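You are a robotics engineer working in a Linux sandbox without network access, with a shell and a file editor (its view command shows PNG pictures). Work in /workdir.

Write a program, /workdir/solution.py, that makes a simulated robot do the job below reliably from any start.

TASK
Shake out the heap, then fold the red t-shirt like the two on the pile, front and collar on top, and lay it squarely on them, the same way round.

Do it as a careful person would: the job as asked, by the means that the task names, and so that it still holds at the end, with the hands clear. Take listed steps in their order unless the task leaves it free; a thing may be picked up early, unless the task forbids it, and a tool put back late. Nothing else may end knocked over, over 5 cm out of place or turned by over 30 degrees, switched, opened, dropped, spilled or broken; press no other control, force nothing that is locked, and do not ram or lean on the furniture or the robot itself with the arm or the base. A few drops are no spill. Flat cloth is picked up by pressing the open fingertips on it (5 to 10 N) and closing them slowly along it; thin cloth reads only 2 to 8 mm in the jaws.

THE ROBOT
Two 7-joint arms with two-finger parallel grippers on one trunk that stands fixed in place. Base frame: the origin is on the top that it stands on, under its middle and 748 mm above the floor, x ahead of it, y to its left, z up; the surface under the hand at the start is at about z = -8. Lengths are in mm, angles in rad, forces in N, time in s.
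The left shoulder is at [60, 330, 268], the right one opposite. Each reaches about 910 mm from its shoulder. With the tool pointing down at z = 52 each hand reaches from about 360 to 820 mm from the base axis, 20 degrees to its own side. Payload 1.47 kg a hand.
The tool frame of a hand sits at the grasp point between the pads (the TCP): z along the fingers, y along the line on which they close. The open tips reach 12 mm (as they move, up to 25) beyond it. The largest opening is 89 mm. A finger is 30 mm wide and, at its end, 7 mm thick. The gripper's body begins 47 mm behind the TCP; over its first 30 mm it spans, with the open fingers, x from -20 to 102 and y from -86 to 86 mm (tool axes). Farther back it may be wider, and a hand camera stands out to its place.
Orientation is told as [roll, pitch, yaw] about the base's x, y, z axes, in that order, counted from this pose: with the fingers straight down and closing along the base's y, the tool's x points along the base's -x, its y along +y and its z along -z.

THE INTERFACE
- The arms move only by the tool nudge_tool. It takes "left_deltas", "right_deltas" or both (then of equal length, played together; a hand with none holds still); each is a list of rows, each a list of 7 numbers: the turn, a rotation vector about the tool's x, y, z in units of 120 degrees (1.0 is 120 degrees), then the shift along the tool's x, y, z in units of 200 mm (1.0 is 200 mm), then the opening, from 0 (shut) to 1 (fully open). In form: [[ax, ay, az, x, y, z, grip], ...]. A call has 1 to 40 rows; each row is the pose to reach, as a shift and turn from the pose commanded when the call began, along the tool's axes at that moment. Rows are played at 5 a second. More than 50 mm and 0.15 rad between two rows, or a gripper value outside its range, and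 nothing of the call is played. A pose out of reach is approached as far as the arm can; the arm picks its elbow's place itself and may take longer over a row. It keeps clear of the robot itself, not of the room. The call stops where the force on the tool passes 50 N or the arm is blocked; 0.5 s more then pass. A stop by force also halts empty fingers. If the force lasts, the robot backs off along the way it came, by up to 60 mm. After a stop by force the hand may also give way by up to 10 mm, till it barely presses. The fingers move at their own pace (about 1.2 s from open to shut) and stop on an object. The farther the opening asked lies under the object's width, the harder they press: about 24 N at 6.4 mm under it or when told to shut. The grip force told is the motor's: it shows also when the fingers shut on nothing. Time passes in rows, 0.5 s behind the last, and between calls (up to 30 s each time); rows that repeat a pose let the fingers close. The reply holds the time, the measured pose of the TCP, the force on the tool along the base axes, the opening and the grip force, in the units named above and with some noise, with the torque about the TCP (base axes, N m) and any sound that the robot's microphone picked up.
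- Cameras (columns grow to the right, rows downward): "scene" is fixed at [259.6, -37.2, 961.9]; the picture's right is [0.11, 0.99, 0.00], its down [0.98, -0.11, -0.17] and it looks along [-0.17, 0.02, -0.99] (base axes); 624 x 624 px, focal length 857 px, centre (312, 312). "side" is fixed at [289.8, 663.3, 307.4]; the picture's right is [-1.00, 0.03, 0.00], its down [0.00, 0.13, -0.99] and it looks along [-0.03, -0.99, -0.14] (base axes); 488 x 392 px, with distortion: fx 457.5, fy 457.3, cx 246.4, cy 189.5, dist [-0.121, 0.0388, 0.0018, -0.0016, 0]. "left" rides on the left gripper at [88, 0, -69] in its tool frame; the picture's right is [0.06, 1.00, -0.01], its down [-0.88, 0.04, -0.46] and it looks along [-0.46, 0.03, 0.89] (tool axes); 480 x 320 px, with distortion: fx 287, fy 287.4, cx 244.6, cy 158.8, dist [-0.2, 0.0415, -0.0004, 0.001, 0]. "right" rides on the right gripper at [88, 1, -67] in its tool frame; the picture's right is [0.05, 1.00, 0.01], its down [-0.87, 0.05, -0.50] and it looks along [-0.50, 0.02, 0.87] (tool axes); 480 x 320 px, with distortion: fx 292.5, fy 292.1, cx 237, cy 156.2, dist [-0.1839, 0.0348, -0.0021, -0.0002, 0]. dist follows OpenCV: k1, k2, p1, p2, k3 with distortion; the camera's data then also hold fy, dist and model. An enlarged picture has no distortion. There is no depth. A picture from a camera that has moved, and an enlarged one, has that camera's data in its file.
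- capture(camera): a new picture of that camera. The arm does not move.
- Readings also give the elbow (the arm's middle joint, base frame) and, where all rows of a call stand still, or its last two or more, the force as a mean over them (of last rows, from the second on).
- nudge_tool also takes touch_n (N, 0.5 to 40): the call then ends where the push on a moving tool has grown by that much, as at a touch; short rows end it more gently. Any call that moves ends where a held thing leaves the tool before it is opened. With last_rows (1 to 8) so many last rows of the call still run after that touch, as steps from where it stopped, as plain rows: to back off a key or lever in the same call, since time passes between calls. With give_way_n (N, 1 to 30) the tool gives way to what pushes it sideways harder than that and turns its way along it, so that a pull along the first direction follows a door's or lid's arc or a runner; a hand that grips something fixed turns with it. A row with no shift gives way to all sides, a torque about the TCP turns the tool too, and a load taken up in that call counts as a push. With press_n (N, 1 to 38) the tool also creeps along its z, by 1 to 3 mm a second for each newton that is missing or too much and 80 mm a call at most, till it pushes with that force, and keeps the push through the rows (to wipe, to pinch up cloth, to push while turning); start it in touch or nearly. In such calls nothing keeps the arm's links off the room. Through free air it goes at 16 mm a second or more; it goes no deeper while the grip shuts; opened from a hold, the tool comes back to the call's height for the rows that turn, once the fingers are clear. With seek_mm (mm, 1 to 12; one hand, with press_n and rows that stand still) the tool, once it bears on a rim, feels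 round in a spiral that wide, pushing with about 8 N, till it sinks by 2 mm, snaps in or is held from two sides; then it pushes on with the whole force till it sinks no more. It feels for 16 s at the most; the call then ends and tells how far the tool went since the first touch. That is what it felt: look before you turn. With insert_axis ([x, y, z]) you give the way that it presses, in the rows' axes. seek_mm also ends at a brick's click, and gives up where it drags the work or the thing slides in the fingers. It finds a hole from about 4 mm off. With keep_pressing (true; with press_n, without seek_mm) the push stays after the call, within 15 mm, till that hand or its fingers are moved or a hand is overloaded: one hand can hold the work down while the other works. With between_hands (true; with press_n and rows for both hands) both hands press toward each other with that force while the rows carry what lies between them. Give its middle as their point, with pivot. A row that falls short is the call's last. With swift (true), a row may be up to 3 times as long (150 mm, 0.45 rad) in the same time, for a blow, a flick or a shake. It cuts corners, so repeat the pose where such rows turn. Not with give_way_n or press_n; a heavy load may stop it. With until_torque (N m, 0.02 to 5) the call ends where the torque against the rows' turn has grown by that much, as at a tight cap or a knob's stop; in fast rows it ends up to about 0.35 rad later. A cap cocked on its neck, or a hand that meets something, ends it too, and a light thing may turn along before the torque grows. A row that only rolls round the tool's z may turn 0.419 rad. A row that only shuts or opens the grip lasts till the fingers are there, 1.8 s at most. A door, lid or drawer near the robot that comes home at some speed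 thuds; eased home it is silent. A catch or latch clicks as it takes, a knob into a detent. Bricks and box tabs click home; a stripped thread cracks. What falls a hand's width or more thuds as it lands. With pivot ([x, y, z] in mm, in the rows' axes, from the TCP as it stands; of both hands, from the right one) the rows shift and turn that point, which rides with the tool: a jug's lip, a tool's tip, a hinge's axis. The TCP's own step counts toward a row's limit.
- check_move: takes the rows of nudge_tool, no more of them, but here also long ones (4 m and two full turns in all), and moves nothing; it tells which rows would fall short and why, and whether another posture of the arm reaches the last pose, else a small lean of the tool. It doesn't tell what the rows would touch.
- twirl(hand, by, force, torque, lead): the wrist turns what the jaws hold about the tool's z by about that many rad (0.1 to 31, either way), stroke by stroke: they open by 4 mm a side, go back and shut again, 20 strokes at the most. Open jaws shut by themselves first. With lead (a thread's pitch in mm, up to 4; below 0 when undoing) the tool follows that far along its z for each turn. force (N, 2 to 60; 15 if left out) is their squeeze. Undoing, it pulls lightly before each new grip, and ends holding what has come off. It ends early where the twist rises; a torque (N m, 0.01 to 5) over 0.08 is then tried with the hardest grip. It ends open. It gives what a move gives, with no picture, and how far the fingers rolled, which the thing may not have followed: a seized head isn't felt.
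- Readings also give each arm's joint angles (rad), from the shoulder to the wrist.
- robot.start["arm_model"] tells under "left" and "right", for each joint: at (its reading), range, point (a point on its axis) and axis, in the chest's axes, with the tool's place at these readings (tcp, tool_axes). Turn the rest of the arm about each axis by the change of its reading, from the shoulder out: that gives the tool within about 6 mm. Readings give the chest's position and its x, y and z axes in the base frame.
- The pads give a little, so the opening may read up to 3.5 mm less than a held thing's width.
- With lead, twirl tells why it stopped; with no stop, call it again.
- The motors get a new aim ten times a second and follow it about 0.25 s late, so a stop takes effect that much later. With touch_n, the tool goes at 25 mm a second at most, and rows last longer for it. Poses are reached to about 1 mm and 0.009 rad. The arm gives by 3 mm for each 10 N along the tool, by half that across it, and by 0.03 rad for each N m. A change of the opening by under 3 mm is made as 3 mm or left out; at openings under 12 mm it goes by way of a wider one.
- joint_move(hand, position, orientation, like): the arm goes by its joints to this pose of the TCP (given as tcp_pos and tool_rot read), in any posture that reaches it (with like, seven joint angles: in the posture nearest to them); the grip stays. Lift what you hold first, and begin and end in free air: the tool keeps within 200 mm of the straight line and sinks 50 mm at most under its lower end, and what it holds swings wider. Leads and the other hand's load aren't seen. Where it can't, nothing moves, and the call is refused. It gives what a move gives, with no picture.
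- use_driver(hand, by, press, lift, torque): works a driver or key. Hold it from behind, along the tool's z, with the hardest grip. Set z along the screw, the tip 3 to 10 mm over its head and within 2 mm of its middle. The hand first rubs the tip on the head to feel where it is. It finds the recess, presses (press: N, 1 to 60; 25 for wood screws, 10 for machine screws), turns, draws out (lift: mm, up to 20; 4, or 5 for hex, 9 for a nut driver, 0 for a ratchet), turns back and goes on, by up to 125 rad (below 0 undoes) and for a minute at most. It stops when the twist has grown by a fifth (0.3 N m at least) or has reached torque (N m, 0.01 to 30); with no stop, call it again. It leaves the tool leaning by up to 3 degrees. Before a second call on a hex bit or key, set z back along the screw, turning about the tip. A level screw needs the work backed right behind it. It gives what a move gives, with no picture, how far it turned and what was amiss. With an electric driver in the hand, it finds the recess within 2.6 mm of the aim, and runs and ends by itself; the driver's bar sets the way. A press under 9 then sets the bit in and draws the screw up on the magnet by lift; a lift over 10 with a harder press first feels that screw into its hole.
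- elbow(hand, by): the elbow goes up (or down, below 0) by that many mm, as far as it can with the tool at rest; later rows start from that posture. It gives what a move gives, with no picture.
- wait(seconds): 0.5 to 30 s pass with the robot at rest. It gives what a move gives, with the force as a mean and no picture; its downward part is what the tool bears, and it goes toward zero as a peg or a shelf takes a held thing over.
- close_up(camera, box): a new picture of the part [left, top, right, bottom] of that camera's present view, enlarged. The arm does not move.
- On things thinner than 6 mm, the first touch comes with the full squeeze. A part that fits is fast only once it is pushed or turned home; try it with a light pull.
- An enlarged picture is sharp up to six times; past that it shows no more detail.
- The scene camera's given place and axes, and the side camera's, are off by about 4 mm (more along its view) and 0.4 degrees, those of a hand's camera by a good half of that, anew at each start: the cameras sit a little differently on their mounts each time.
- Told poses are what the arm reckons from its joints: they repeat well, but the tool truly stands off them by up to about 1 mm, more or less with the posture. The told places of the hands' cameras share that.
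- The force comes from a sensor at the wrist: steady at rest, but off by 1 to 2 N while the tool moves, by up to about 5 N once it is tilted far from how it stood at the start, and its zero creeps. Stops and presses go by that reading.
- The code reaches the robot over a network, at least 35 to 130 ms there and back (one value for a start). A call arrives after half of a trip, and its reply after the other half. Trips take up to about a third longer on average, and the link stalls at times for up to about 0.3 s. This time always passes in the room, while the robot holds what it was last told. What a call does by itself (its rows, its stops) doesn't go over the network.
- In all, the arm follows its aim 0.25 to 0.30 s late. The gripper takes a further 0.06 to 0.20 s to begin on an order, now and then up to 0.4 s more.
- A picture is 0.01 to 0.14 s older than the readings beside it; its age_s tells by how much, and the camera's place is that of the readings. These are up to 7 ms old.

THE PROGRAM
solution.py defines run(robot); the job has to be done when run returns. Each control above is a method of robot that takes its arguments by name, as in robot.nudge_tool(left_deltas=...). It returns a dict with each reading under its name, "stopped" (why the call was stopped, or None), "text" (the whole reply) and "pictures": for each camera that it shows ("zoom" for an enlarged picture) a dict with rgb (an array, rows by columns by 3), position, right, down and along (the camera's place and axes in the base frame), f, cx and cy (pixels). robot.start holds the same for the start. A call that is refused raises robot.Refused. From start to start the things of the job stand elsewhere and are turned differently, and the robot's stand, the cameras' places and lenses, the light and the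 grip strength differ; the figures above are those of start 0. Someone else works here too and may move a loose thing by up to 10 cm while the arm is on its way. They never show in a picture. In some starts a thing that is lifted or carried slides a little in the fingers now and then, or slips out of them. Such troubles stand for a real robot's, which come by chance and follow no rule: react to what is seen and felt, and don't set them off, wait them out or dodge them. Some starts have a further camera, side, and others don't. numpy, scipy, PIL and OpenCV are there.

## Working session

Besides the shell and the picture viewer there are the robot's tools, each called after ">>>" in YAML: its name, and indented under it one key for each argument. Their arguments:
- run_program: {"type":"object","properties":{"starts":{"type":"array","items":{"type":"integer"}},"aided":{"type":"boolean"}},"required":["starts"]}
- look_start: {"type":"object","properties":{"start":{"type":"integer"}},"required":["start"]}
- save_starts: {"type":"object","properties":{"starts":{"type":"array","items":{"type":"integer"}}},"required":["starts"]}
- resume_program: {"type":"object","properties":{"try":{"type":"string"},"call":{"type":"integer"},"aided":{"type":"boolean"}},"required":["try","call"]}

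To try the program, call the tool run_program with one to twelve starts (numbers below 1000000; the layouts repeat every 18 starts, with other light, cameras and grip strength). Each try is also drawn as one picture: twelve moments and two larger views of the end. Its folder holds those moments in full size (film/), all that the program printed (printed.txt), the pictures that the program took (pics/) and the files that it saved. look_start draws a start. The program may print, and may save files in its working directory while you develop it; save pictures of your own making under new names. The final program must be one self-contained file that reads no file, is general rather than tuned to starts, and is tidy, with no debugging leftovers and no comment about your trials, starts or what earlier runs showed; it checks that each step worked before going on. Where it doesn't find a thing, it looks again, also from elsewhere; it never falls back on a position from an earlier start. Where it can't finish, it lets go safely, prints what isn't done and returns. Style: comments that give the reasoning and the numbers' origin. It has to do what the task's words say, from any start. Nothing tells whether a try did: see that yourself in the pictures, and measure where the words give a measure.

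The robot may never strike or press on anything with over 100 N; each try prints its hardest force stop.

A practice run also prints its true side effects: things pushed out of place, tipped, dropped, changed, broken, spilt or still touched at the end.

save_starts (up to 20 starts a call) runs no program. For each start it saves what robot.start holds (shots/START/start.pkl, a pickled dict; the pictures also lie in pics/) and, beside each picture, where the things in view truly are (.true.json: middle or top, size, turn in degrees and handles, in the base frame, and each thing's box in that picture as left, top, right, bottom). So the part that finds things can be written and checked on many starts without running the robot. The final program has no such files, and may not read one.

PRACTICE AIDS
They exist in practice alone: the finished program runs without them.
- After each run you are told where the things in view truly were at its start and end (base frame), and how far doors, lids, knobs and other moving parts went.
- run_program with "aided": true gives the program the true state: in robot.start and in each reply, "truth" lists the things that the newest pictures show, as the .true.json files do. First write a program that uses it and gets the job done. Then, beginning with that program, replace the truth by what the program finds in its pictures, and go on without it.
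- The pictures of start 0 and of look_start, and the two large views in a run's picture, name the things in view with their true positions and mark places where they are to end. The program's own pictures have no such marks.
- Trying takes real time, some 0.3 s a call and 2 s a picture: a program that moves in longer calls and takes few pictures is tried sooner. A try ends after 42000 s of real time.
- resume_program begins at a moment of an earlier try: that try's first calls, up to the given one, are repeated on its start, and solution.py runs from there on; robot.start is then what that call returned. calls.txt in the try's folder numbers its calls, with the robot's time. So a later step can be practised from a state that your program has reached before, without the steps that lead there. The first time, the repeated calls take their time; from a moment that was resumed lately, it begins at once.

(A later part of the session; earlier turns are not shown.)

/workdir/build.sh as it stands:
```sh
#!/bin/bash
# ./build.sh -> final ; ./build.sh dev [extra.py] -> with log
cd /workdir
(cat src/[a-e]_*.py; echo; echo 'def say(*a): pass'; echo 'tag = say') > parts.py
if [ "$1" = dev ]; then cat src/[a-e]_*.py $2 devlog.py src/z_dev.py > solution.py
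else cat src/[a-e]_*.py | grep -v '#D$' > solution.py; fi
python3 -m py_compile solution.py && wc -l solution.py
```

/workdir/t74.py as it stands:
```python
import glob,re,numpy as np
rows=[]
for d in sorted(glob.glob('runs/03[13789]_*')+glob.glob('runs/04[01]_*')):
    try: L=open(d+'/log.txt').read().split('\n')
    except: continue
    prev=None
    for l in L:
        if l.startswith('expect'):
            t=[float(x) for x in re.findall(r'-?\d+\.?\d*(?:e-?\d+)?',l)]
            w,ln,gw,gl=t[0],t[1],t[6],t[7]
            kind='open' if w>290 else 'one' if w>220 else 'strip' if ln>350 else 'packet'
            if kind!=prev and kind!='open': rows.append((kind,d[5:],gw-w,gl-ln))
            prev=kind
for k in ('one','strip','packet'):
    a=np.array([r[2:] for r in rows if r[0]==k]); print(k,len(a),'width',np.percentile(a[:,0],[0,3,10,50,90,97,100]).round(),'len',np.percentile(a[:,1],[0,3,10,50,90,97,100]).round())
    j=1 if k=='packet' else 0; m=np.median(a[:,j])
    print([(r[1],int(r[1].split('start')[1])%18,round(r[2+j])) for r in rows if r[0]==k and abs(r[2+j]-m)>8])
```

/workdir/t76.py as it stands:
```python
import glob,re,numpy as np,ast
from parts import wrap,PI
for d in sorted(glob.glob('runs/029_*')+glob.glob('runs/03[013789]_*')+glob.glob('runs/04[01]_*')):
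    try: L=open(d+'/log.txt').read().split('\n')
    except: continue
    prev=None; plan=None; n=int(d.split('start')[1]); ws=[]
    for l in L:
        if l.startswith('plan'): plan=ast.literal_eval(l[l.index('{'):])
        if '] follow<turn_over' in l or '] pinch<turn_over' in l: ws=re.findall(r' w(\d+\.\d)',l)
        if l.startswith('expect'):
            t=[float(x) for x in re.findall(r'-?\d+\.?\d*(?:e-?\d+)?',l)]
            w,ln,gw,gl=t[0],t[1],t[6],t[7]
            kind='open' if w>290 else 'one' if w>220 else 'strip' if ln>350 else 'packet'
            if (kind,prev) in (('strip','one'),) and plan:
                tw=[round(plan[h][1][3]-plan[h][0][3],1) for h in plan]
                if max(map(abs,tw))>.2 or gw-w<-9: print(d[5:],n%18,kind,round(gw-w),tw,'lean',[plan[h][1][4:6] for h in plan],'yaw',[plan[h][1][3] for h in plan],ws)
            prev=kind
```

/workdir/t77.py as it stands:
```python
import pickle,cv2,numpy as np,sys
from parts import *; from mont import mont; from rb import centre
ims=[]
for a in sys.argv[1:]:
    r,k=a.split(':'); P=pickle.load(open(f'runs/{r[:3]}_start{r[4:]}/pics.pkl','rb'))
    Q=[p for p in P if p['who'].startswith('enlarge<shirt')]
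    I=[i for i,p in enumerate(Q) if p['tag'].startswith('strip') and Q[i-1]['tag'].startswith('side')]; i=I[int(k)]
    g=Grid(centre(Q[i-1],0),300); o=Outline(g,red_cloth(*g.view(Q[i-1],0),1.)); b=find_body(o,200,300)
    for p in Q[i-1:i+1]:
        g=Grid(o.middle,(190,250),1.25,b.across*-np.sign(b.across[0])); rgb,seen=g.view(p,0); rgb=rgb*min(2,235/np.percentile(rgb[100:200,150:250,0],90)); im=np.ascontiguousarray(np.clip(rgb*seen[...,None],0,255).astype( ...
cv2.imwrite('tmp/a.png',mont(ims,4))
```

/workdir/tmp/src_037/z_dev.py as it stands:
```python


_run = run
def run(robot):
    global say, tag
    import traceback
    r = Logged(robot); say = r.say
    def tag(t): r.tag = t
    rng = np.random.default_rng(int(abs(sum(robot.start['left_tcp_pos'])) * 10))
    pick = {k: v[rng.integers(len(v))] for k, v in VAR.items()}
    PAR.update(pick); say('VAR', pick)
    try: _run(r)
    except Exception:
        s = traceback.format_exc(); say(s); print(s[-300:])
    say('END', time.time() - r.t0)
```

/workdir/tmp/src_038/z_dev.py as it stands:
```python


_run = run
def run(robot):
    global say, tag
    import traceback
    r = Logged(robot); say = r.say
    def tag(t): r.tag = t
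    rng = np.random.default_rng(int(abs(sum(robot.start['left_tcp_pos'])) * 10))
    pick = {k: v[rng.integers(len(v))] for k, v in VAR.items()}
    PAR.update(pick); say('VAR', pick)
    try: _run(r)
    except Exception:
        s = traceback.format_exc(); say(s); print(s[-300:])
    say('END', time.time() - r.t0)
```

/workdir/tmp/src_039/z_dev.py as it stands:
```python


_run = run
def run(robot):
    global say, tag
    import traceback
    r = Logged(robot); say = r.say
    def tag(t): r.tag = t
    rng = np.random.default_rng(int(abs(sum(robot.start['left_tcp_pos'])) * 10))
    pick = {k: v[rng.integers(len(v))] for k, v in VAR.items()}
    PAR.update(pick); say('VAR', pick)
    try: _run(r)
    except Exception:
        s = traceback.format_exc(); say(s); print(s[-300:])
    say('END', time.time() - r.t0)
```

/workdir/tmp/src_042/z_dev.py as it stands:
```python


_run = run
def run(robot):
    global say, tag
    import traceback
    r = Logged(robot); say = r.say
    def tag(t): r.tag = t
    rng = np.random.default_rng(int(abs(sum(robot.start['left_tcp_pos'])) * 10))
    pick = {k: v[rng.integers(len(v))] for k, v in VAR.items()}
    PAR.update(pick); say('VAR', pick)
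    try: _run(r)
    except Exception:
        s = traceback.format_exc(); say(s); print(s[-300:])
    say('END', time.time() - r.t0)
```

>>> run_program:
  starts: [784,802,820,838,803,821,839,801,819,837,798,816]

```text
start 784: the program ran to its end; ended at 519 s after 222 calls; force stops 0; side effects: none; picture: runs/043_start784/film.png
truly, at the start (base frame, mm): red t-shirt middle [178.0, -176.0, 28.0], its own corners (two of the hem, then the upper outer ends) [[102.0, -198.0, -3.0], [171.0, -174.0, -3.0], [249.0, -261.0, -3.0], [107.0, -113.0, -3.0]], the middle of its top edge [265.0, -179.0, 1.0], 20% lying open; blue banana plug middle [271.0, -560.0, 2.0], turned -40.0 degrees; red banana plug middle [262.0, -413.0, 2.0], turned -72.0 degrees; blue banana plug middle [216.0, -597.0, 2.0], turned -20.0 degrees; red banana plug middle [194.0, -545.0, 2.0], turned -102.0 degrees; wiring chart middle [560.0, -751.0, 129.0], turned -83.0 degrees; blue patch lead middle [183.0, -646.0, -1.0]; red patch lead middle [140.0, -463.0, -1.0]; folded yellow t-shirt middle [156.0, 158.0, 26.0]
truly, at the end (base frame, mm): red t-shirt middle [137.0, 164.0, 39.0], its own corners (two of the hem, then the upper outer ends) [[236.0, 211.0, 37.0], [238.0, 159.0, 40.0], [192.0, 114.0, 36.0], [107.0, 166.0, 35.0]], the middle of its top edge [256.0, 155.0, 38.0], 24% lying open; folded yellow t-shirt middle [155.0, 162.0, 19.0]; folded blue t-shirt middle [161.0, 168.0, 4.0]; red banana plug middle [194.0, -545.0, 2.0], turned -102.0 degrees; blue banana plug middle [271.0, -560.0, 2.0], turned -40.0 degrees; red banana plug middle [262.0, -414.0, 2.0], turned -74.0 degrees; blue banana plug middle [216.0, -597.0, 2.0], turned -20.0 degrees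; red patch lead middle [140.0, -463.0, -1.0]; blue patch lead middle [183.0, -646.0, -1.0]
edges [ 4.  8. -4. -9.] size 166 [-12.  12.] collar -12 turn -2.0 over 4 rough 3.5 0.59
The red shirt lies folded on the pile.

start 802: the program ran to its end; ended at 509 s after 217 calls; force stops 0; side effects: none; picture: runs/043_start802/film.png
truly, at the start (base frame, mm): red t-shirt middle [178.0, -176.0, 28.0], its own corners (two of the hem, then the upper outer ends) [[102.0, -198.0, -3.0], [171.0, -174.0, -3.0], [249.0, -261.0, -3.0], [107.0, -113.0, -3.0]], the middle of its top edge [265.0, -179.0, 1.0], 20% lying open; blue banana plug middle [271.0, -560.0, 2.0], turned -40.0 degrees; red banana plug middle [262.0, -413.0, 2.0], turned -72.0 degrees; red banana plug middle [194.0, -545.0, 2.0], turned -102.0 degrees; blue banana plug middle [216.0, -597.0, 2.0], turned -20.0 degrees; red patch lead middle [140.0, -463.0, -1.0]; folded yellow t-shirt middle [156.0, 158.0, 26.0]; blue patch lead middle [183.0, -646.0, -1.0]; folded blue t-shirt middle [161.0, 165.0, 6.0]; wiring chart middle [560.0, -751.0, 129.0], turned -83.0 degrees
truly, at the end (base frame, mm): red t-shirt middle [141.0, 167.0, 42.0], its own corners (two of the hem, then the upper outer ends) [[246.0, 203.0, 41.0], [237.0, 159.0, 45.0], [152.0, 140.0, 34.0], [124.0, 155.0, 47.0]], the middle of its top edge [249.0, 187.0, 47.0], 24% lying open; folded yellow t-shirt middle [146.0, 164.0, 20.0]; folded blue t-shirt middle [149.0, 172.0, 4.0]; red banana plug middle [194.0, -545.0, 2.0], turned -102.0 degrees; blue banana plug middle [271.0, -560.0, 2.0], turned -40.0 degrees; red banana plug middle [262.0, -413.0, 2.0], turned -72.0 degrees; blue banana plug middle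 [216.0, -597.0, 2.0], turned -20.0 degrees; red patch lead middle [140.0, -463.0, -1.0]; blue patch lead middle [183.0, -646.0, -1.0]
edges [ 13.   0.  -0. -12.] size 166 [-9.  7.] collar 6 turn 1.0 over 7 rough 6.4 0.91
The red shirt lies folded on the pile.

start 820: the program ran to its end; ended at 506 s after 214 calls; force stops 0; side effects: none; picture: runs/043_start820/film.png
truly, at the start (base frame, mm): red t-shirt middle [178.0, -176.0, 28.0], its own corners (two of the hem, then the upper outer ends) [[102.0, -198.0, -3.0], [171.0, -174.0, -3.0], [249.0, -261.0, -3.0], [107.0, -113.0, -3.0]], the middle of its top edge [265.0, -179.0, 1.0], 20% lying open; blue banana plug middle [271.0, -560.0, 2.0], turned -40.0 degrees; red banana plug middle [262.0, -413.0, 2.0], turned -72.0 degrees; blue banana plug middle [216.0, -597.0, 2.0], turned -20.0 degrees; red banana plug middle [194.0, -545.0, 2.0], turned -102.0 degrees; wiring chart middle [560.0, -751.0, 129.0], turned -83.0 degrees; blue patch lead middle [183.0, -646.0, -1.0]; red patch lead middle [140.0, -463.0, -1.0]; folded yellow t-shirt middle [156.0, 158.0, 26.0]; folded blue t-shirt middle [161.0, 165.0, 6.0]
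truly, at the end (base frame, mm): red t-shirt middle [146.0, 164.0, 39.0], its own corners (two of the hem, then the upper outer ends) [[239.0, 217.0, 36.0], [224.0, 147.0, 34.0], [149.0, 154.0, 39.0], [167.0, 224.0, 35.0]], the middle of its top edge [262.0, 168.0, 38.0], 25% lying open; folded yellow t-shirt middle [156.0, 162.0, 20.0]; folded blue t-shirt middle [161.0, 168.0, 4.0]; red banana plug middle [194.0, -545.0, 2.0], turned -102.0 degrees; blue banana plug middle [271.0, -560.0, 2.0], turned -40.0 degrees; red banana plug middle [262.0, -413.0, 2.0], turned -72.0 degrees; blue banana plug middle [216.0, -597.0, 2.0], turned -20.0 degrees; red patch lead middle [140.0, -463.0, -1.0]; blue patch lead middle [183.0, -646.0, -1.0]
edges [ 6.  7.  2. -6.] size 173 [-3. 12.] collar -3 turn -1.0 over 5 rough 9.6 0.5
The red shirt lies folded on the pile.

start 838: the program ran to its end; ended at 528 s after 220 calls; force stops 0; side effects: none; picture: runs/043_start838/film.png
truly, at the start (base frame, mm): red t-shirt middle [178.0, -176.0, 28.0], its own corners (two of the hem, then the upper outer ends) [[102.0, -198.0, -3.0], [171.0, -174.0, -3.0], [249.0, -261.0, -3.0], [107.0, -113.0, -3.0]], the middle of its top edge [265.0, -179.0, 1.0], 20% lying open; red banana plug middle [262.0, -413.0, 2.0], turned -72.0 degrees; blue banana plug middle [271.0, -560.0, 2.0], turned -40.0 degrees; red banana plug middle [194.0, -545.0, 2.0], turned -102.0 degrees; blue banana plug middle [216.0, -597.0, 2.0], turned -20.0 degrees; red patch lead middle [140.0, -463.0, -1.0]; blue patch lead middle [183.0, -646.0, -1.0]; wiring chart middle [560.0, -751.0, 129.0], turned -83.0 degrees
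truly, at the end (base frame, mm): red t-shirt middle [141.0, 166.0, 40.0], its own corners (two of the hem, then the upper outer ends) [[258.0, 192.0, 44.0], [248.0, 159.0, 37.0], [191.0, 99.0, 43.0], [110.0, 198.0, 34.0]], the middle of its top edge [239.0, 191.0, 54.0], 24% lying open; folded yellow t-shirt middle [159.0, 162.0, 21.0]; folded blue t-shirt middle [164.0, 168.0, 4.0]; red banana plug middle [194.0, -545.0, 2.0], turned -102.0 degrees; blue banana plug middle [271.0, -560.0, 2.0], turned -40.0 degrees; red banana plug middle [262.0, -413.0, 2.0], turned -72.0 degrees; blue banana plug middle [216.0, -597.0, 2.0], turned -20.0 degrees; red patch lead middle [140.0, -463.0, -1.0]; blue patch lead middle [183.0, -646.0, -1.0]
edges [ -5.   6.   3. -10.] size 170 [-8.  2.] collar 12 turn 2.0 over 5 rough 4.9 0.72
The red shirt lies folded on the pile.

start 803: the program ran to its end; ended at 547 s after 247 calls; force stops 0; side effects: none; picture: runs/043_start803/film.png
truly, at the start (base frame, mm): red t-shirt middle [363.0, -182.0, 27.0], its own corners (two of the hem, then the upper outer ends) [[285.0, -192.0, -3.0], [357.0, -179.0, -3.0], [419.0, -278.0, -3.0], [304.0, -109.0, -3.0]], the middle of its top edge [448.0, -200.0, 1.0], 20% lying open; red banana plug middle [322.0, -450.0, 1.0], turned -88.0 degrees; folded yellow t-shirt middle [269.0, 92.0, 25.0]; red banana plug middle [318.0, -507.0, 1.0], turned -82.0 degrees; folded blue t-shirt middle [275.0, 98.0, 5.0]; red patch lead middle [222.0, -485.0, -2.0]; blue banana plug middle [358.0, -558.0, 1.0], turned -80.0 degrees; blue patch lead middle [251.0, -594.0, -2.0]; blue banana plug middle [340.0, -622.0, 1.0], turned -87.0 degrees
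truly, at the end (base frame, mm): red t-shirt middle [250.0, 99.0, 39.0], its own corners (two of the hem, then the upper outer ends) [[370.0, 142.0, 43.0], [355.0, 85.0, 40.0], [250.0, 41.0, 35.0], [287.0, 143.0, 37.0]], the middle of its top edge [355.0, 92.0, 42.0], 24% lying open; folded yellow t-shirt middle [268.0, 101.0, 19.0]; folded blue t-shirt middle [275.0, 107.0, 3.0]; red patch lead middle [222.0, -485.0, -2.0]; red banana plug middle [318.0, -507.0, 1.0], turned -82.0 degrees; red banana plug middle [322.0, -450.0, 1.0], turned -88.0 degrees; blue patch lead middle [251.0, -594.0, -2.0]; blue banana plug middle [358.0, -558.0, 1.0], turned -80.0 degrees; blue banana plug middle [340.0, -622.0, 1.0], turned -87.0 degrees
Trying again: the arms cannot do that where the shirt lies.
Trying again: a pinch came up empty.
Trying again: a pinch came up empty.
edges [-11.   5.  -4.  -0.] size 167 [-11.   3.] collar -9 turn 2.0 over 4 rough 5.1 0.7
The red shirt lies folded on the pile.

start 821: the program ran to its end; ended at 378 s after 179 calls; force stops 0; side effects: none; picture: runs/043_start821/film.png
truly, at the start (base frame, mm): red t-shirt middle [363.0, -182.0, 27.0], its own corners (two of the hem, then the upper outer ends) [[285.0, -192.0, -3.0], [357.0, -179.0, -3.0], [419.0, -278.0, -3.0], [304.0, -109.0, -3.0]], the middle of its top edge [448.0, -200.0, 1.0], 20% lying open; blue banana plug middle [358.0, -558.0, 1.0], turned -80.0 degrees; red banana plug middle [322.0, -450.0, 1.0], turned -88.0 degrees; red banana plug middle [318.0, -507.0, 1.0], turned -82.0 degrees; folded yellow t-shirt middle [269.0, 92.0, 25.0]; blue banana plug middle [340.0, -622.0, 1.0], turned -87.0 degrees; folded blue t-shirt middle [275.0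, 98.0, 5.0]; red patch lead middle [222.0, -485.0, -2.0]; blue patch lead middle [251.0, -594.0, -2.0]
truly, at the end (base frame, mm): red t-shirt middle [253.0, 108.0, 37.0], its own corners (two of the hem, then the upper outer ends) [[358.0, 133.0, 37.0], [362.0, 89.0, 39.0], [260.0, 82.0, 35.0], [267.0, 157.0, 34.0]], the middle of its top edge [358.0, 110.0, 37.0], 24% lying open; folded yellow t-shirt middle [268.0, 100.0, 19.0]; folded blue t-shirt middle [275.0, 106.0, 3.0]; red patch lead middle [222.0, -485.0, -2.0]; red banana plug middle [318.0, -507.0, 1.0], turned -82.0 degrees; red banana plug middle [322.0, -450.0, 1.0], turned -88.0 degrees; blue patch lead middle [251.0, -594.0, -2.0]; blue banana plug middle [358.0, -558.0, 1.0], turned -80.0 degrees; blue banana plug middle [340.0, -622.0, 1.0], turned -87.0 degrees
edges [-6. -5.  5. -3.] size 172 [-3. -5.] collar 0 turn 1.0 over 5 rough 7.5 0.92
The red shirt lies folded on the pile.

start 839: the program ran to its end; ended at 402 s after 191 calls; force stops 0; side effects: none; picture: runs/043_start839/film.png
truly, at the start (base frame, mm): red t-shirt middle [363.0, -182.0, 27.0], its own corners (two of the hem, then the upper outer ends) [[285.0, -192.0, -3.0], [357.0, -179.0, -3.0], [419.0, -278.0, -3.0], [304.0, -109.0, -3.0]], the middle of its top edge [448.0, -200.0, 1.0], 20% lying open; blue banana plug middle [358.0, -558.0, 1.0], turned -80.0 degrees; red banana plug middle [318.0, -507.0, 1.0], turned -82.0 degrees; red banana plug middle [322.0, -450.0, 1.0], turned -88.0 degrees; blue banana plug middle [340.0, -622.0, 1.0], turned -87.0 degrees; folded yellow t-shirt middle [269.0, 92.0, 25.0]; folded blue t-shirt middle [275.0, 98.0, 5.0]; blue patch lead middle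 [251.0, -594.0, -2.0]; red patch lead middle [222.0, -485.0, -2.0]
truly, at the end (base frame, mm): red t-shirt middle [248.0, 96.0, 38.0], its own corners (two of the hem, then the upper outer ends) [[349.0, 138.0, 45.0], [362.0, 67.0, 39.0], [234.0, 94.0, 32.0], [273.0, 167.0, 34.0]], the middle of its top edge [358.0, 78.0, 40.0], 26% lying open; folded yellow t-shirt middle [268.0, 98.0, 19.0]; folded blue t-shirt middle [275.0, 104.0, 3.0]; red patch lead middle [222.0, -485.0, -2.0]; red banana plug middle [318.0, -507.0, 1.0], turned -82.0 degrees; red banana plug middle [322.0, -450.0, 1.0], turned -88.0 degrees; blue patch lead middle [251.0, -594.0, -2.0]; blue banana plug middle [358.0, -558.0, 1.0], turned -80.0 degrees; blue banana plug middle [340.0, -622.0, 1.0], turned -87.0 degrees
edges [-14.  10.  -1.   7.] size 175 [0. 2.] collar -6 turn -2.0 over 7 rough 7.7 0.52
The red shirt lies folded on the pile.

start 801: the program ran to its end; ended at 357 s after 183 calls; force stops 0; side effects: none; picture: runs/043_start801/film.png
truly, at the start (base frame, mm): red t-shirt middle [286.0, 184.0, 29.0], its own corners (two of the hem, then the upper outer ends) [[365.0, 176.0, -1.0], [292.0, 180.0, -1.0], [253.0, 290.0, -2.0], [328.0, 100.0, -2.0]], the middle of its top edge [207.0, 220.0, 3.0], 21% lying open; red patch lead middle [288.0, 514.0, 0.0]; red banana plug middle [235.0, 588.0, 3.0], turned 56.0 degrees; blue patch lead middle [329.0, 673.0, 0.0]; blue banana plug middle [247.0, 658.0, 3.0], turned 81.0 degrees; red banana plug middle [167.0, 520.0, 3.0], turned 80.0 degrees; blue banana plug middle [218.0, 677.0, 3.0], turned 94.0 degrees; folded yellow t-shirt middle [177.0, -125.0, 27.0]; folded blue t-shirt middle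 [170.0, -120.0, 7.0]
truly, at the end (base frame, mm): red t-shirt middle [183.0, -143.0, 39.0], its own corners (two of the hem, then the upper outer ends) [[110.0, -47.0, 41.0], [193.0, -38.0, 40.0], [220.0, -94.0, 36.0], [138.0, -118.0, 35.0]], the middle of its top edge [163.0, -38.0, 38.0], 25% lying open; folded yellow t-shirt middle [177.0, -127.0, 21.0]; folded blue t-shirt middle [170.0, -121.0, 5.0]; red patch lead middle [288.0, 514.0, 0.0]; red banana plug middle [167.0, 520.0, 3.0], turned 80.0 degrees; red banana plug middle [235.0, 588.0, 3.0], turned 56.0 degrees; blue banana plug middle [247.0, 658.0, 3.0], turned 81.0 degrees; blue banana plug middle [218.0, 677.0, 3.0], turned 94.0 degrees; blue patch lead middle [329.0, 673.0, 0.0]
edges [-6.  7.  3.  3.] size 174 [ 5. -2.] collar 6 turn 4.0 over 2 rough 6.4 0.46
The red shirt lies folded on the pile.

start 819: the program ran to its end; ended at 1228 s after 571 calls; force stops 0; side effects: none; picture: runs/043_start819/film.png
truly, at the start (base frame, mm): red t-shirt middle [286.0, 184.0, 29.0], its own corners (two of the hem, then the upper outer ends) [[365.0, 176.0, -1.0], [292.0, 180.0, -1.0], [253.0, 290.0, -2.0], [328.0, 100.0, -2.0]], the middle of its top edge [207.0, 220.0, 3.0], 21% lying open; red patch lead middle [288.0, 514.0, 0.0]; red banana plug middle [235.0, 588.0, 3.0], turned 56.0 degrees; red banana plug middle [167.0, 520.0, 3.0], turned 80.0 degrees; blue patch lead middle [329.0, 673.0, 0.0]; blue banana plug middle [247.0, 658.0, 3.0], turned 81.0 degrees
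truly, at the end (base frame, mm): red t-shirt middle [404.0, 103.0, 2.0], its own corners (two of the hem, then the upper outer ends) [[133.0, 72.0, 0.0], [282.0, 334.0, 14.0], [598.0, 258.0, 11.0], [393.0, -153.0, 4.0]], the middle of its top edge [574.0, 20.0, 1.0], 94% lying open; folded yellow t-shirt middle [180.0, -127.0, 21.0]; folded blue t-shirt middle [173.0, -120.0, 5.0]; red patch lead middle [288.0, 514.0, 0.0]; red banana plug middle [167.0, 520.0, 3.0], turned 80.0 degrees; red banana plug middle [235.0, 588.0, 3.0], turned 56.0 degrees; blue patch lead middle [329.0, 673.0, 0.0]; blue banana plug middle [247.0, 658.0, 3.0], turned 81.0 degrees
edges [20.  3. 19.  5.] size 187 [27. 22.] collar -45 turn 5.0 over 21 rough 15.5 0.8
Starting over: the shirt is not the size of those on the pile.
The job is not done: the shirt would not lie flat.

start 837: the program ran to its end; ended at 372 s after 192 calls; force stops 0; side effects: none; picture: runs/043_start837/film.png
truly, at the start (base frame, mm): red t-shirt middle [286.0, 184.0, 29.0], its own corners (two of the hem, then the upper outer ends) [[365.0, 176.0, -1.0], [292.0, 180.0, -1.0], [253.0, 290.0, -2.0], [328.0, 100.0, -2.0]], the middle of its top edge [207.0, 220.0, 3.0], 21% lying open; red patch lead middle [288.0, 514.0, 0.0]; red banana plug middle [235.0, 588.0, 3.0], turned 56.0 degrees; red banana plug middle [167.0, 520.0, 3.0], turned 80.0 degrees; blue patch lead middle [329.0, 673.0, 0.0]; blue banana plug middle [247.0, 658.0, 3.0], turned 81.0 degrees; blue banana plug middle [218.0, 677.0, 3.0], turned 94.0 degrees; folded yellow t-shirt middle [177.0, -125.0, 27.0]; folded blue t-shirt middle [170.0, -120.0, 7.0]
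truly, at the end (base frame, mm): red t-shirt middle [173.0, -136.0, 38.0], its own corners (two of the hem, then the upper outer ends) [[91.0, -49.0, 44.0], [188.0, -40.0, 39.0], [195.0, -114.0, 37.0], [112.0, -123.0, 37.0]], the middle of its top edge [164.0, -25.0, 39.0], 26% lying open; folded yellow t-shirt middle [177.0, -127.0, 21.0]; folded blue t-shirt middle [170.0, -121.0, 5.0]; red patch lead middle [288.0, 514.0, 0.0]; red banana plug middle [167.0, 520.0, 3.0], turned 80.0 degrees; red banana plug middle [235.0, 588.0, 3.0], turned 56.0 degrees; blue banana plug middle [247.0, 658.0, 3.0], turned 81.0 degrees; blue banana plug middle [218.0, 677.0, 3.0], turned 94.0 degrees; blue patch lead middle [329.0, 673.0, 0.0]
edges [ 7.  1.  7. -5.] size 174 [-1.  7.] collar -12 turn 3.0 over 4 rough 7.4 0.6
The red shirt lies folded on the pile.

start 798: the program ran to its end; ended at 384 s after 186 calls; force stops 0; side effects: none; picture: runs/043_start798/film.png
truly, at the start (base frame, mm): red t-shirt middle [376.0, -197.0, 27.0], its own corners (two of the hem, then the upper outer ends) [[300.0, -175.0, -3.0], [371.0, -192.0, -3.0], [390.0, -307.0, -3.0], [349.0, -107.0, -3.0]], the middle of its top edge [447.0, -247.0, 1.0], 21% lying open; red banana plug middle [383.0, -487.0, 2.0], turned -104.0 degrees; red patch lead middle [293.0, -496.0, -2.0]; folded yellow t-shirt middle [263.0, 139.0, 26.0]; red banana plug middle [397.0, -528.0, 1.0], turned -96.0 degrees; folded blue t-shirt middle [269.0, 133.0, 6.0]; blue banana plug middle [274.0, -571.0, 1.0], turned -36.0 degrees
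truly, at the end (base frame, mm): red t-shirt middle [272.0, 154.0, 37.0], its own corners (two of the hem, then the upper outer ends) [[313.0, 59.0, 38.0], [223.0, 50.0, 39.0], [225.0, 106.0, 36.0], [320.0, 141.0, 39.0]], the middle of its top edge [273.0, 49.0, 37.0], 24% lying open; folded yellow t-shirt middle [264.0, 142.0, 19.0]; folded blue t-shirt middle [269.0, 134.0, 3.0]; red patch lead middle [293.0, -496.0, -2.0]; red banana plug middle [383.0, -487.0, 2.0], turned -104.0 degrees
edges [  2.   7.   9. -10.] size 173 [3. 3.] collar 3 turn 5.0 over 4 rough 9.5 0.64
The red shirt lies folded on the pile.

start 816: the program ran to its end; ended at 447 s after 215 calls; force stops 0; side effects: none; picture: runs/043_start816/film.png
truly, at the start (base frame, mm): red t-shirt middle [376.0, -197.0, 27.0], its own corners (two of the hem, then the upper outer ends) [[300.0, -175.0, -3.0], [371.0, -192.0, -3.0], [390.0, -307.0, -3.0], [349.0, -106.0, -3.0]], the middle of its top edge [448.0, -246.0, 1.0], 21% lying open; folded yellow t-shirt middle [263.0, 139.0, 26.0]; red banana plug middle [383.0, -487.0, 2.0], turned -104.0 degrees; red patch lead middle [293.0, -496.0, -2.0]; folded blue t-shirt middle [269.0, 133.0, 6.0]; red banana plug middle [397.0, -527.0, 1.0], turned -96.0 degrees; blue banana plug middle [274.0, -570.0, 1.0], turned -36.0 degrees; blue banana plug middle [367.0, -643.0, 2.0], turned -50.0 degrees
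truly, at the end (base frame, mm): red t-shirt middle [269.0, 136.0, 38.0], its own corners (two of the hem, then the upper outer ends) [[318.0, 36.0, 36.0], [218.0, 20.0, 32.0], [212.0, 87.0, 37.0], [310.0, 96.0, 41.0]], the middle of its top edge [279.0, 41.0, 47.0], 24% lying open; folded yellow t-shirt middle [263.0, 141.0, 19.0]; folded blue t-shirt middle [269.0, 134.0, 3.0]; red patch lead middle [293.0, -496.0, -2.0]; blue banana plug middle [274.0, -570.0, 1.0], turned -36.0 degrees; red banana plug middle [383.0, -487.0, 2.0], turned -104.0 degrees; red banana plug middle [397.0, -527.0, 1.0], turned -96.0 degrees; blue banana plug middle [367.0, -643.0, 2.0], turned -50.0 degrees
truly, parts that move: door bolt slides from 0 (shut) to 40 (open) mm: 0 at the start, 0 to 0 on the way, 0 at the end
Trying again: a pinch came up empty.
edges [ 11. -11.   5.  -2.] size 177 [ 4. -7.] collar 12 turn 4.0 over 6 rough 7.3 0.67
The red shirt lies folded on the pile.
```

```bash
cd /workdir; cp -r src tmp/src_043; sed -i "s/runs\/04\[01\]_\*/runs\/04[013-9]_*/" t76.py t74.py; python3 t76.py | grep 043_; python3 t77.py 043_784:0 043_802:0 043_820:0 043_803:0 043_839:0 043_819:0 043_837:0 043_816:0; cat lg.sh; ./lg.sh 043_start819 'body|expect|tuck|carry|collar|sides|square|slid|goal|folding' 200 | head -70
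```

```text
043_start784 10 strip -9 [0.0, 1.6] lean [[-0.25, -0.01], [0.05, -0.39]] yaw [1.6, 2.39] ['2.9', '2.9']
043_start798 6 strip -4 [-1.4, 0.0] lean [[0.3, 0.5], [-0.09, 0.58]] yaw [3.14, 3.84] ['2.9', '3.2']
043_start801 9 strip -12 [0.0, 1.6] lean [[0.03, -0.67], [0.2, -0.48]] yaw [2.46, 3.25] ['4.0', '3.6']
043_start802 10 strip -11 [-1.4, 1.6] lean [[-0.01, 0.39], [0.05, -0.39]] yaw [4.04, 2.39] ['3.4', '2.3']
043_start803 11 strip -11 [0.0, 1.6] lean [[-0.5, -0.01], [-0.24, -0.47]] yaw [1.6, 2.38] ['3.1', '3.5']
043_start816 6 strip 5 [-1.4, 0.0] lean [[0.1, 0.57], [-0.15, 0.25]] yaw [3.51, 4.21] ['2.3', '2.3']
043_start820 10 strip -7 [-1.4, 1.6] lean [[-0.01, 0.39], [0.04, -0.39]] yaw [4.03, 2.38] ['4.6', '2.3']
043_start821 11 strip -3 [0.0, 1.6] lean [[-0.5, -0.0], [-0.18, -0.18]] yaw [1.58, 2.36] ['2.3', '3.6']
043_start838 10 strip -6 [0.0, 1.6] lean [[-0.25, -0.01], [0.05, -0.39]] yaw [1.62, 2.4] ['3.6', '2.4']
043_start839 11 strip -4 [0.0, 1.6] lean [[-0.5, -0.0], [-0.18, -0.18]] yaw [1.58, 2.36] ['2.9', '3.3']
#!/bin/bash
# lg.sh run pattern : condensed log
grep -E "${2:-^(room|opening|span|spreading|plan|body|neck|folding|expect|REFUSED)|stopped|short}" /workdir/runs/$1/log.txt | sed -E 's/np.float64//g; s/array//g; s/([0-9]\.[0-9]{2})[0-9]+/\1/g; s/([0-9]{2})\.[0-9]*/\1/g; s/[()]//g; s/ +/ /g; s/, /,/g' | cut -c1-${3:-230}
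body None False False
body [268,162],[ 0.89,-0.46],319,270,6.05,44,[275,265,266,267,266,266,269,265,265,266,263,264,271] False False
goal 270 [210,199],[ 0.87,-0.5 ],30
body [212,197],[ 0.88,-0.47],322,436,3.20,7.0,[365,381,395,402,414,428,422,427,429,414,399,383,354] True False
folding cost 205 30
 pic 20 side_left capture<look<shirt<see<expect<fold_first {}
 pic 21 side_leftZ enlarge<shirt<see<expect<fold_first_side {}
expect 319 437 got [212 198] [ 0.88 -0.48] 322 435 3.67 44
[3360s t=204] open_wide<look<shirt<see<expect<fold_sec | l [308 184 206] F[0.8,0.5,1.2] w88 el[ 46 374 562] j7 -0.3 | r [515 29 192] F[-0.1,-0.5,-0.1] w88 el[ 227 -198 476] j7 1.2
 pic 24 side_left capture<look<shirt<see<expect<fold_secon {}
 pic 25 side_leftZ enlarge<shirt<see<expect<fold_second_sid {}
expect 245 437 got [210 210 ] [ 0.88 -0.47] 256 436 3.23 63
[3832s t=234] open_wide<look<shirt<see<expect<fold_hem | l [153 121 207] F[0.6,1.4,0.3] w88 el[-24 340 553] j7 0.6 | r [536 16 193] F[0.0,-0.1,-0.1] w88 el[ 151 -260 543] j7 1.4
 pic 28 strip_left capture<look<shirt<see<expect<fold_hem<p {}
 pic 29 strip_leftZ enlarge<shirt<see<expect<fold_hem<persis {}
expect 172 437 got [186 167] [ 0.89 -0.45] 167 433 2.27 2.11
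tuck 66 -1 85 83
tuck 66 -1 85 83
 pic 34 packet_left capture<look<shirt<see<expect<ready_pack {}
 pic 35 packet_leftZ enlarge<shirt<see<expect<ready_packet<st {}
expect 172 217 got [386 56] [ 0.91 -0.42] 174 219 2.10 2.03
carry 45
[5379s t=326] follow<aim_collar<stack<persist<work | l [ 243 -108 149] F[-1.8,0.4,0.1] w7.1 el[124 229 540] j7 0.9 | r [ 116 -124 150] F[2.5,0.1,0.8] w4.4 el[ 24 -437 544] j7 -2.1
 pic 40 half_left capture<collar_error<aim_collar<stack<pe {}
 pic 41 half_right capture<collar_error<aim_collar<stack<pe {}
 sides [-11,8.5]
collar error -1
 pic 42 fintuck_right capture<look<shirt<see<see_stacked<neate {}
 pic 43 fintuck_rightZ enlarge<shirt<see<see_stacked<neaten<wor {}
square [-0.98 -0.18] 28 86
[6452s t=380] one_hand<stroke<square_up<neaten<work | l [ 27 -136 148] F[0.4,0.1,0.1] w34 el[ 62 255 556] j7 -1.5
[6568s t=384] stroke<square_up<neaten<work | l [ 47 -131 107] F[-0.2,-0.3,-0.4] w33 el[ 60 237 551] j7 -1.4
[6571s t=385] withdraw<stroke<square_up<neaten<work | l [ 75 -102 192] F[0.1,-0.1,0.0] w33 el[ 59 303 564] j7 -1.4 | r [ 188 -445 636] F[0.2,-0.5,0.0] w88 el[ 115 -380 556] j7 0.0 right hand out of re
 pic 44 fintuck_right capture<look<shirt<see<see_stacked<neate {}
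 pic 45 fintuck_rightZ enlarge<shirt<see<see_stacked<neaten<wor {}
body [393,-35],[0.66,0.75],267,240,10,-19,[-99,131,198,197,196,194,192,239,224,203,174,120,-99] False False
body None False False
body [217 ,145],[ 0.96,-0.27],293,340,7.10,23,[-99,106,257,286,299,311,316,326,336,338,346,354,358] False False
body [234,141],[ 0.96,-0.29],297,326,6.46,11,[-99,114,267,291,300,308,312,317,325,323,329,335,334] False False
body [212,152],[ 0.87,-0.49],270,317,14,-35,[-99,197,266,307,316,317,316,312,311,311,306,301,297] False False
body [217,153],[ 0.87,-0.49],275,313,13,-39,[-99,192,258,305,311,313,312,309,308,310,305,303,302] False False
body [216,155],[ 0.87,-0.49],278,307,13,-35,[-99,161,250,301,307,306,305,306,305,306,302,298,299] False False
body [231,143],[ 0.93,-0.36],290,314,8.26,-43,[-99,157,261,289,294,298,303,307,312,314,318,321,330] False False
body [219,151],[ 0.87,-0.5 ],270,307,15,-31,[-99,196,269,302,307,304,304,302,301,299,299,295,296] False False
body None False False
body [484,-54],[-0.48,0.88],283,410,7.01,-35,[330,356,370,383,386,385,402,409,402,397,387,377,366] False False
body [608,145 ],[-1. ,-0.05],310,410,3.44,-16,[352,373,387,398,409,390,374,373,367,362,354,354,353] False False
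goal 422 [469,-9.23],[-0.5 ,0.87],0
body [469,-11],[-0.46,0.89],317,428,3.30,-3.0,[367,386,399,410,420,416,411,416,411,398,385,368,357] True True
goal 270 [210,199],[ 0.87,-0.5 ],30
```

View /workdir/tmp/a.png

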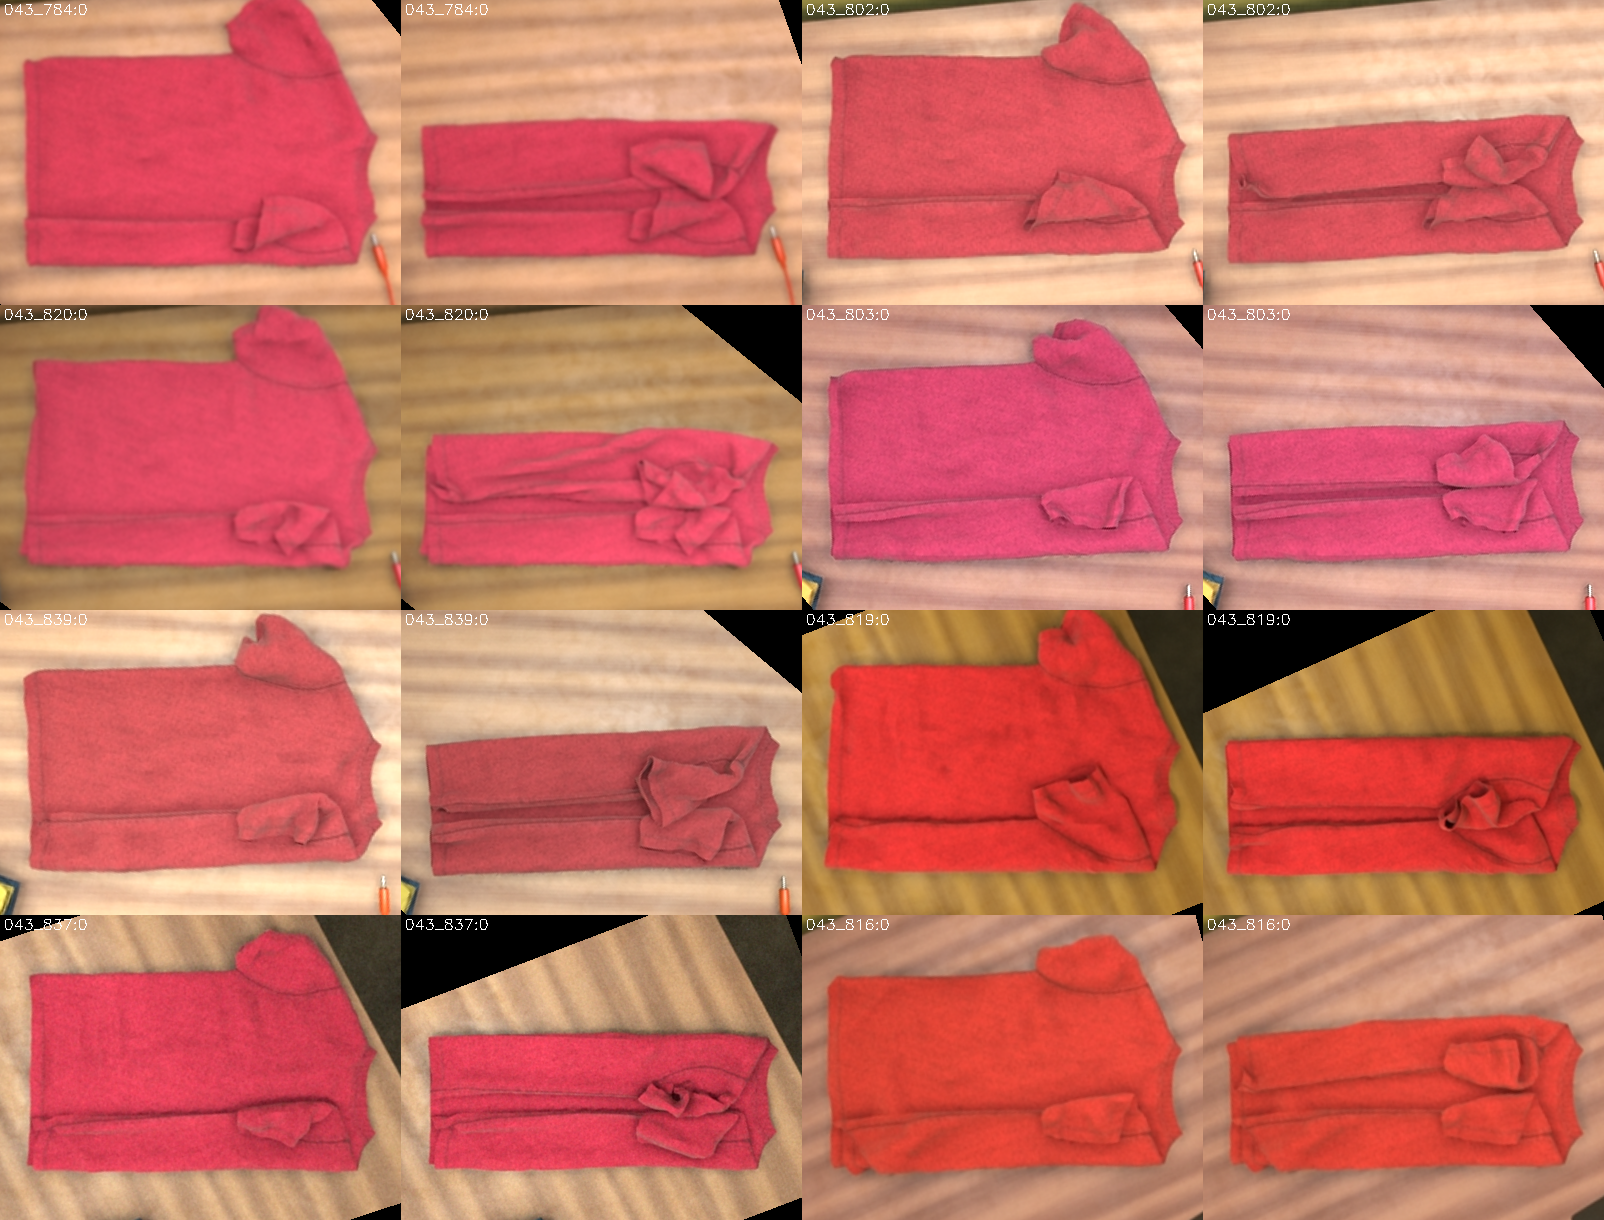

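```bash
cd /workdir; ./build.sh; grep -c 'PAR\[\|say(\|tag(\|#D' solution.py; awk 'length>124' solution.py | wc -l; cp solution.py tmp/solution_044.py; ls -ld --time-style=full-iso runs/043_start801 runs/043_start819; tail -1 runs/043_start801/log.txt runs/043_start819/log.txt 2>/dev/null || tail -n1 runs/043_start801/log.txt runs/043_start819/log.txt
```

```text
2270 solution.py
0
0
drwxr-xr-x 4 agent agent 4096 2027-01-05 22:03:48.255408454 +0000 runs/043_start801
drwxr-xr-x 4 agent agent 4096 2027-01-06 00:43:05.623757768 +0000 runs/043_start819
==> runs/043_start801/log.txt <==
END 5793.516090154648

==> runs/043_start819/log.txt <==
END 15315.91862988472
```

>>> run_program:
  starts: [849]

```text
start 849: the program ran to its end; ended at 359 s after 166 calls; force stops 0; side effects: none; picture: runs/044_start849/film.png
truly, at the start (base frame, mm): red t-shirt middle [327.0, -50.0, 29.0], its own corners (two of the hem, then the upper outer ends) [[251.0, -27.0, -2.0], [321.0, -45.0, -2.0], [339.0, -160.0, -2.0], [301.0, 41.0, -2.0]], the middle of its top edge [398.0, -100.0, 2.0], 20% lying open; folded yellow t-shirt middle [371.0, 284.0, 27.0]; folded blue t-shirt middle [375.0, 291.0, 7.0]; red banana plug middle [381.0, -450.0, 3.0], turned -76.0 degrees; red banana plug middle [387.0, -476.0, 3.0], turned -71.0 degrees; red patch lead middle [290.0, -492.0, 0.0]; blue banana plug middle [388.0, -532.0, 3.0], turned -88.0 degrees
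truly, at the end (base frame, mm): red t-shirt middle [359.0, 288.0, 40.0], its own corners (two of the hem, then the upper outer ends) [[476.0, 341.0, 51.0], [474.0, 268.0, 41.0], [379.0, 230.0, 40.0], [369.0, 342.0, 41.0]], the middle of its top edge [444.0, 315.0, 59.0], 24% lying open; folded yellow t-shirt middle [369.0, 285.0, 21.0]; folded blue t-shirt middle [375.0, 291.0, 5.0]; red patch lead middle [290.0, -492.0, 0.0]; blue patch lead middle [291.0, -564.0, 0.0]; red banana plug middle [381.0, -450.0, 3.0], turned -76.0 degrees
The red shirt lies folded on the pile.
```

```bash
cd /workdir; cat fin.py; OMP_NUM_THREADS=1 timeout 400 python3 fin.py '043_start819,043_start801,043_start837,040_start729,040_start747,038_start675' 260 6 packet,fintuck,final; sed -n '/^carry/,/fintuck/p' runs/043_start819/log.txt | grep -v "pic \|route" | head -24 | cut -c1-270
```

```text
# fin.py RUNGLOBS [w] [cols] [tags]: packet/final views turned collar-up, with the pile's outline
import sys,pickle,glob,cv2,numpy as np
from parts import *; from mont import mont
w=int(sys.argv[2]) if len(sys.argv)>2 else 320; cols=int(sys.argv[3]) if len(sys.argv)>3 else 4
tags=(sys.argv[4] if len(sys.argv)>4 else 'final').split(',')
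ims=[]
for d in sorted(sum((glob.glob(f'runs/{g}') for g in sys.argv[1].split(',')),[]),key=lambda d:(d[:8],int(d.split('start')[1].split('_')[0]))):
    P=pickle.load(open(d+'/pics.pkl','rb')); L=[l for l in open(d+'/log.txt') if l.startswith('room')]
    if not L: continue
    t=L[0].replace('[',' ').replace(']',' ').split(); lev=float(t[1]); mid=np.array([float(t[4]),float(t[5])]); top=float(t[9])
    pp=[p for p in P if p['who'].startswith('enlarge<pile') and not p['tag'].startswith('finb')][-1]
    ray=pp['along']+(240-pp['cx'])/pp['f']*pp['right']+(160-pp['cy'])/pp['f']*pp['down']; mid=(pp['position']+ray*(top-pp['position'][2])/ray[2])[:2]; pile=find_pile(pp,top-8,mid)
    for tg in tags:
        Q=[p for p in P if p['who'].startswith('enlarge<shirt') and p['tag'].startswith(tg)]
        pass
    for tg,p in [(tg,p) for p in P for tg in tags if p['who'].startswith('enlarge<shirt') and p['tag'].startswith(tg)]:
        if tg.startswith('fin'): g=Grid(pile.outline.middle,150,300/(w-1),-pile.up); z=top+10
        else:
            z=lev+8; ray=p['along']+(240-p['cx'])/p['f']*p['right']+(160-p['cy'])/p['f']*p['down']; c=(p['position']+ray*(z-p['position'][2])/ray[2])[:2]
            h=150 if tg=='packet' else 260
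            up=[l for l in open(d+'/log.txt') if l.startswith('expect')][-1].replace('[',' ').replace(']',' ').split(); up=unit(np.array([float(up[6]),float(up[7])]))
            g=Grid(c,h,2*h/(w-1),-up)
        im=g.view(p,z)[0]; im=np.ascontiguousarray(np.clip(im*min(2,235/np.percentile(im[w//3:2*w//3,w//3:2*w//3,0],90)),0,255).astype(np.uint8)[:,:,::-1]); im=cv2.resize(im,(w,w))
        if tg.startswith('fin'): cv2.polylines(im,[(((pile.outline.edge-g.origin)@g.axes.T/g.cell)[:,::-1]).round().astype(np.int32)],True,(0,255,0),1)
        cv2.putText(im,d.split('start')[1]+' '+tg,(3,14),0,.5,(255,255,255),1); ims.append(im)
cv2.imwrite('tmp/a.png',mont(ims,cols))
carry 45.252750447175394
plan 45 {'left': [[419.59, 105.78, -1.92, 4.28, -0.21, 0.26, 43.0], [246.03, -180.75, 42.0, 3.32, 0.49, -0.17, 0.0]], 'right': [[371.51, -1.41, -1.92, 7.42, -0.34, -0.01, 43.0], [126.48, -202.28, 42.0, 6.46, 0.21, 0.55, 0.0]]}
[4433s t=303.1] swing<swing_round<reach<approach<pinch<s  | l [417 109 166] F[-0.2, -0.8, -0.3] w88.8 el[ 39 343 565] j7 1.5
[4437s t=305.8] swing<swing_round<reach<approach<pinch<s  | r [ 195 -121  404] F[-0.2, -0.3, 0.1] w88.8 el[  10 -399  553] j7 -0.0
[4442s t=309.9] swing<swing_round<reach<approach<pinch<s  | r [288  -2 166] F[0.3, -0.1, -0.2] w88.8 el[  50 -349  565] j7 -2.9
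   check can<approach<pinch<stack<persist<work every row is in reach
[4445s t=311.7] approach<pinch<stack<persist<work  | l [415 112 106] F[-0.2, -1.0, -0.4] w42.4 el[ 78 320 565] j7 1.3 | r [364  -1 106] F[0.2, 0.0, -0.4] w42.4 el[  97 -285  560] j7 -2.9
drift [0. 0.]
drift [0. 0.]
[4469s t=313.1] pinch<stack<persist<work  | l [415 111  49] F[-0.6, -0.9, -0.4] w42.4 el[125 282 555] j7 1.0 | r [363  -1  48] F[0.4, 0.0, -0.1] w42.8 el[ 124 -248  547] j7 -2.7
[4528s t=314.3] pinch<stack<persist<work  | l [415 112  35] F[-0.4, -0.9, 0.0] w42.4 el[138 273 550] j7 0.8 | r [364  -1  34] F[0.1, -0.1, 0.2] w42.8 el[ 131 -237  542] j7 -2.7
[4723s t=317.3] pinch<stack<persist<work  | l [433 104  31] F[-1.6, -0.2, 6.5] w8.0 el[152 265 544] j7 0.8 | r [382  -8  29] F[-0.7, 0.7, 4.4] w7.1 el[ 141 -233  538] j7 -2.7
[4924s t=320.4] follow<stack<persist<work  | l [542  53 293] F[-0.3, -0.6, -0.3] w7.6 el[168 260 536] j7 1.5 | r [473 -51 288] F[1.1, 0.3, -1.0] w5.2 el[  69 -326  566] j7 -2.6
[5160s t=323.8] follow<travel<stack<persist<work  | l [220  13 295] F[-1.4, 0.5, -0.4] w7.1 el[ 52 353 565] j7 1.0 | r [ 96  -8 295] F[1.9, -0.1, 0.3] w4.4 el[  37 -416  552] j7 -2.0
drift [0. 0.]
[5379s t=326.4] follow<aim_collar<stack<persist<work  | l [ 243 -108  149] F[-1.8, 0.4, 0.1] w7.1 el[124 229 540] j7 0.9 | r [ 116 -124  150] F[2.5, 0.1, 0.8] w4.4 el[  24 -437  544] j7 -2.1
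   sides [np.float64(-11.0), np.float64(8.5)]
collar error -1
[5625s t=328.4] follow<stack<persist<work  | l [ 257 -185   70] F[-2.0, 1.0, 1.2] w7.1 el[171 117 444] j7 1.1 | r [ 131 -188   70] F[3.0, 1.0, 2.5] w4.4 el[  54 -348  565] j7 -2.1
[5748s t=330.1] release<stack<persist<work  | l [ 262 -209  129] F[0.8, 1.0, 0.7] w42.4 el[174 114 438] j7 1.2 | r [ 135 -215  134] F[-0.1, 0.4, 0.0] w42.4 el[  19 -422  548] j7 -2.2
[5753s t=331.3] withdraw<release<stack<persist<work  | l [ 318 -153  201] F[0.6, 1.4, 0.5] w42.4 el[186 147 466] j7 1.1 | r [  79 -158  205] F[-0.1, -0.1, -0.1] w42.4 el[  25 -418  550] j7 -2.0
REFUSED joint_move swing<swing_round<reach<one_hand<pat<nea it found no way there; nothing moved
[5756s t=333.7] swing<swing_round<reach<one_hand<pat<nea  | l [212 130 416] F[0.6, 0.7, 0.3] w42.4 el[ 13 393 555] j7 -0.0
REFUSED joint_move swing<swing_round<reach<one_hand<pat<nea it found no way there; nothing moved
```

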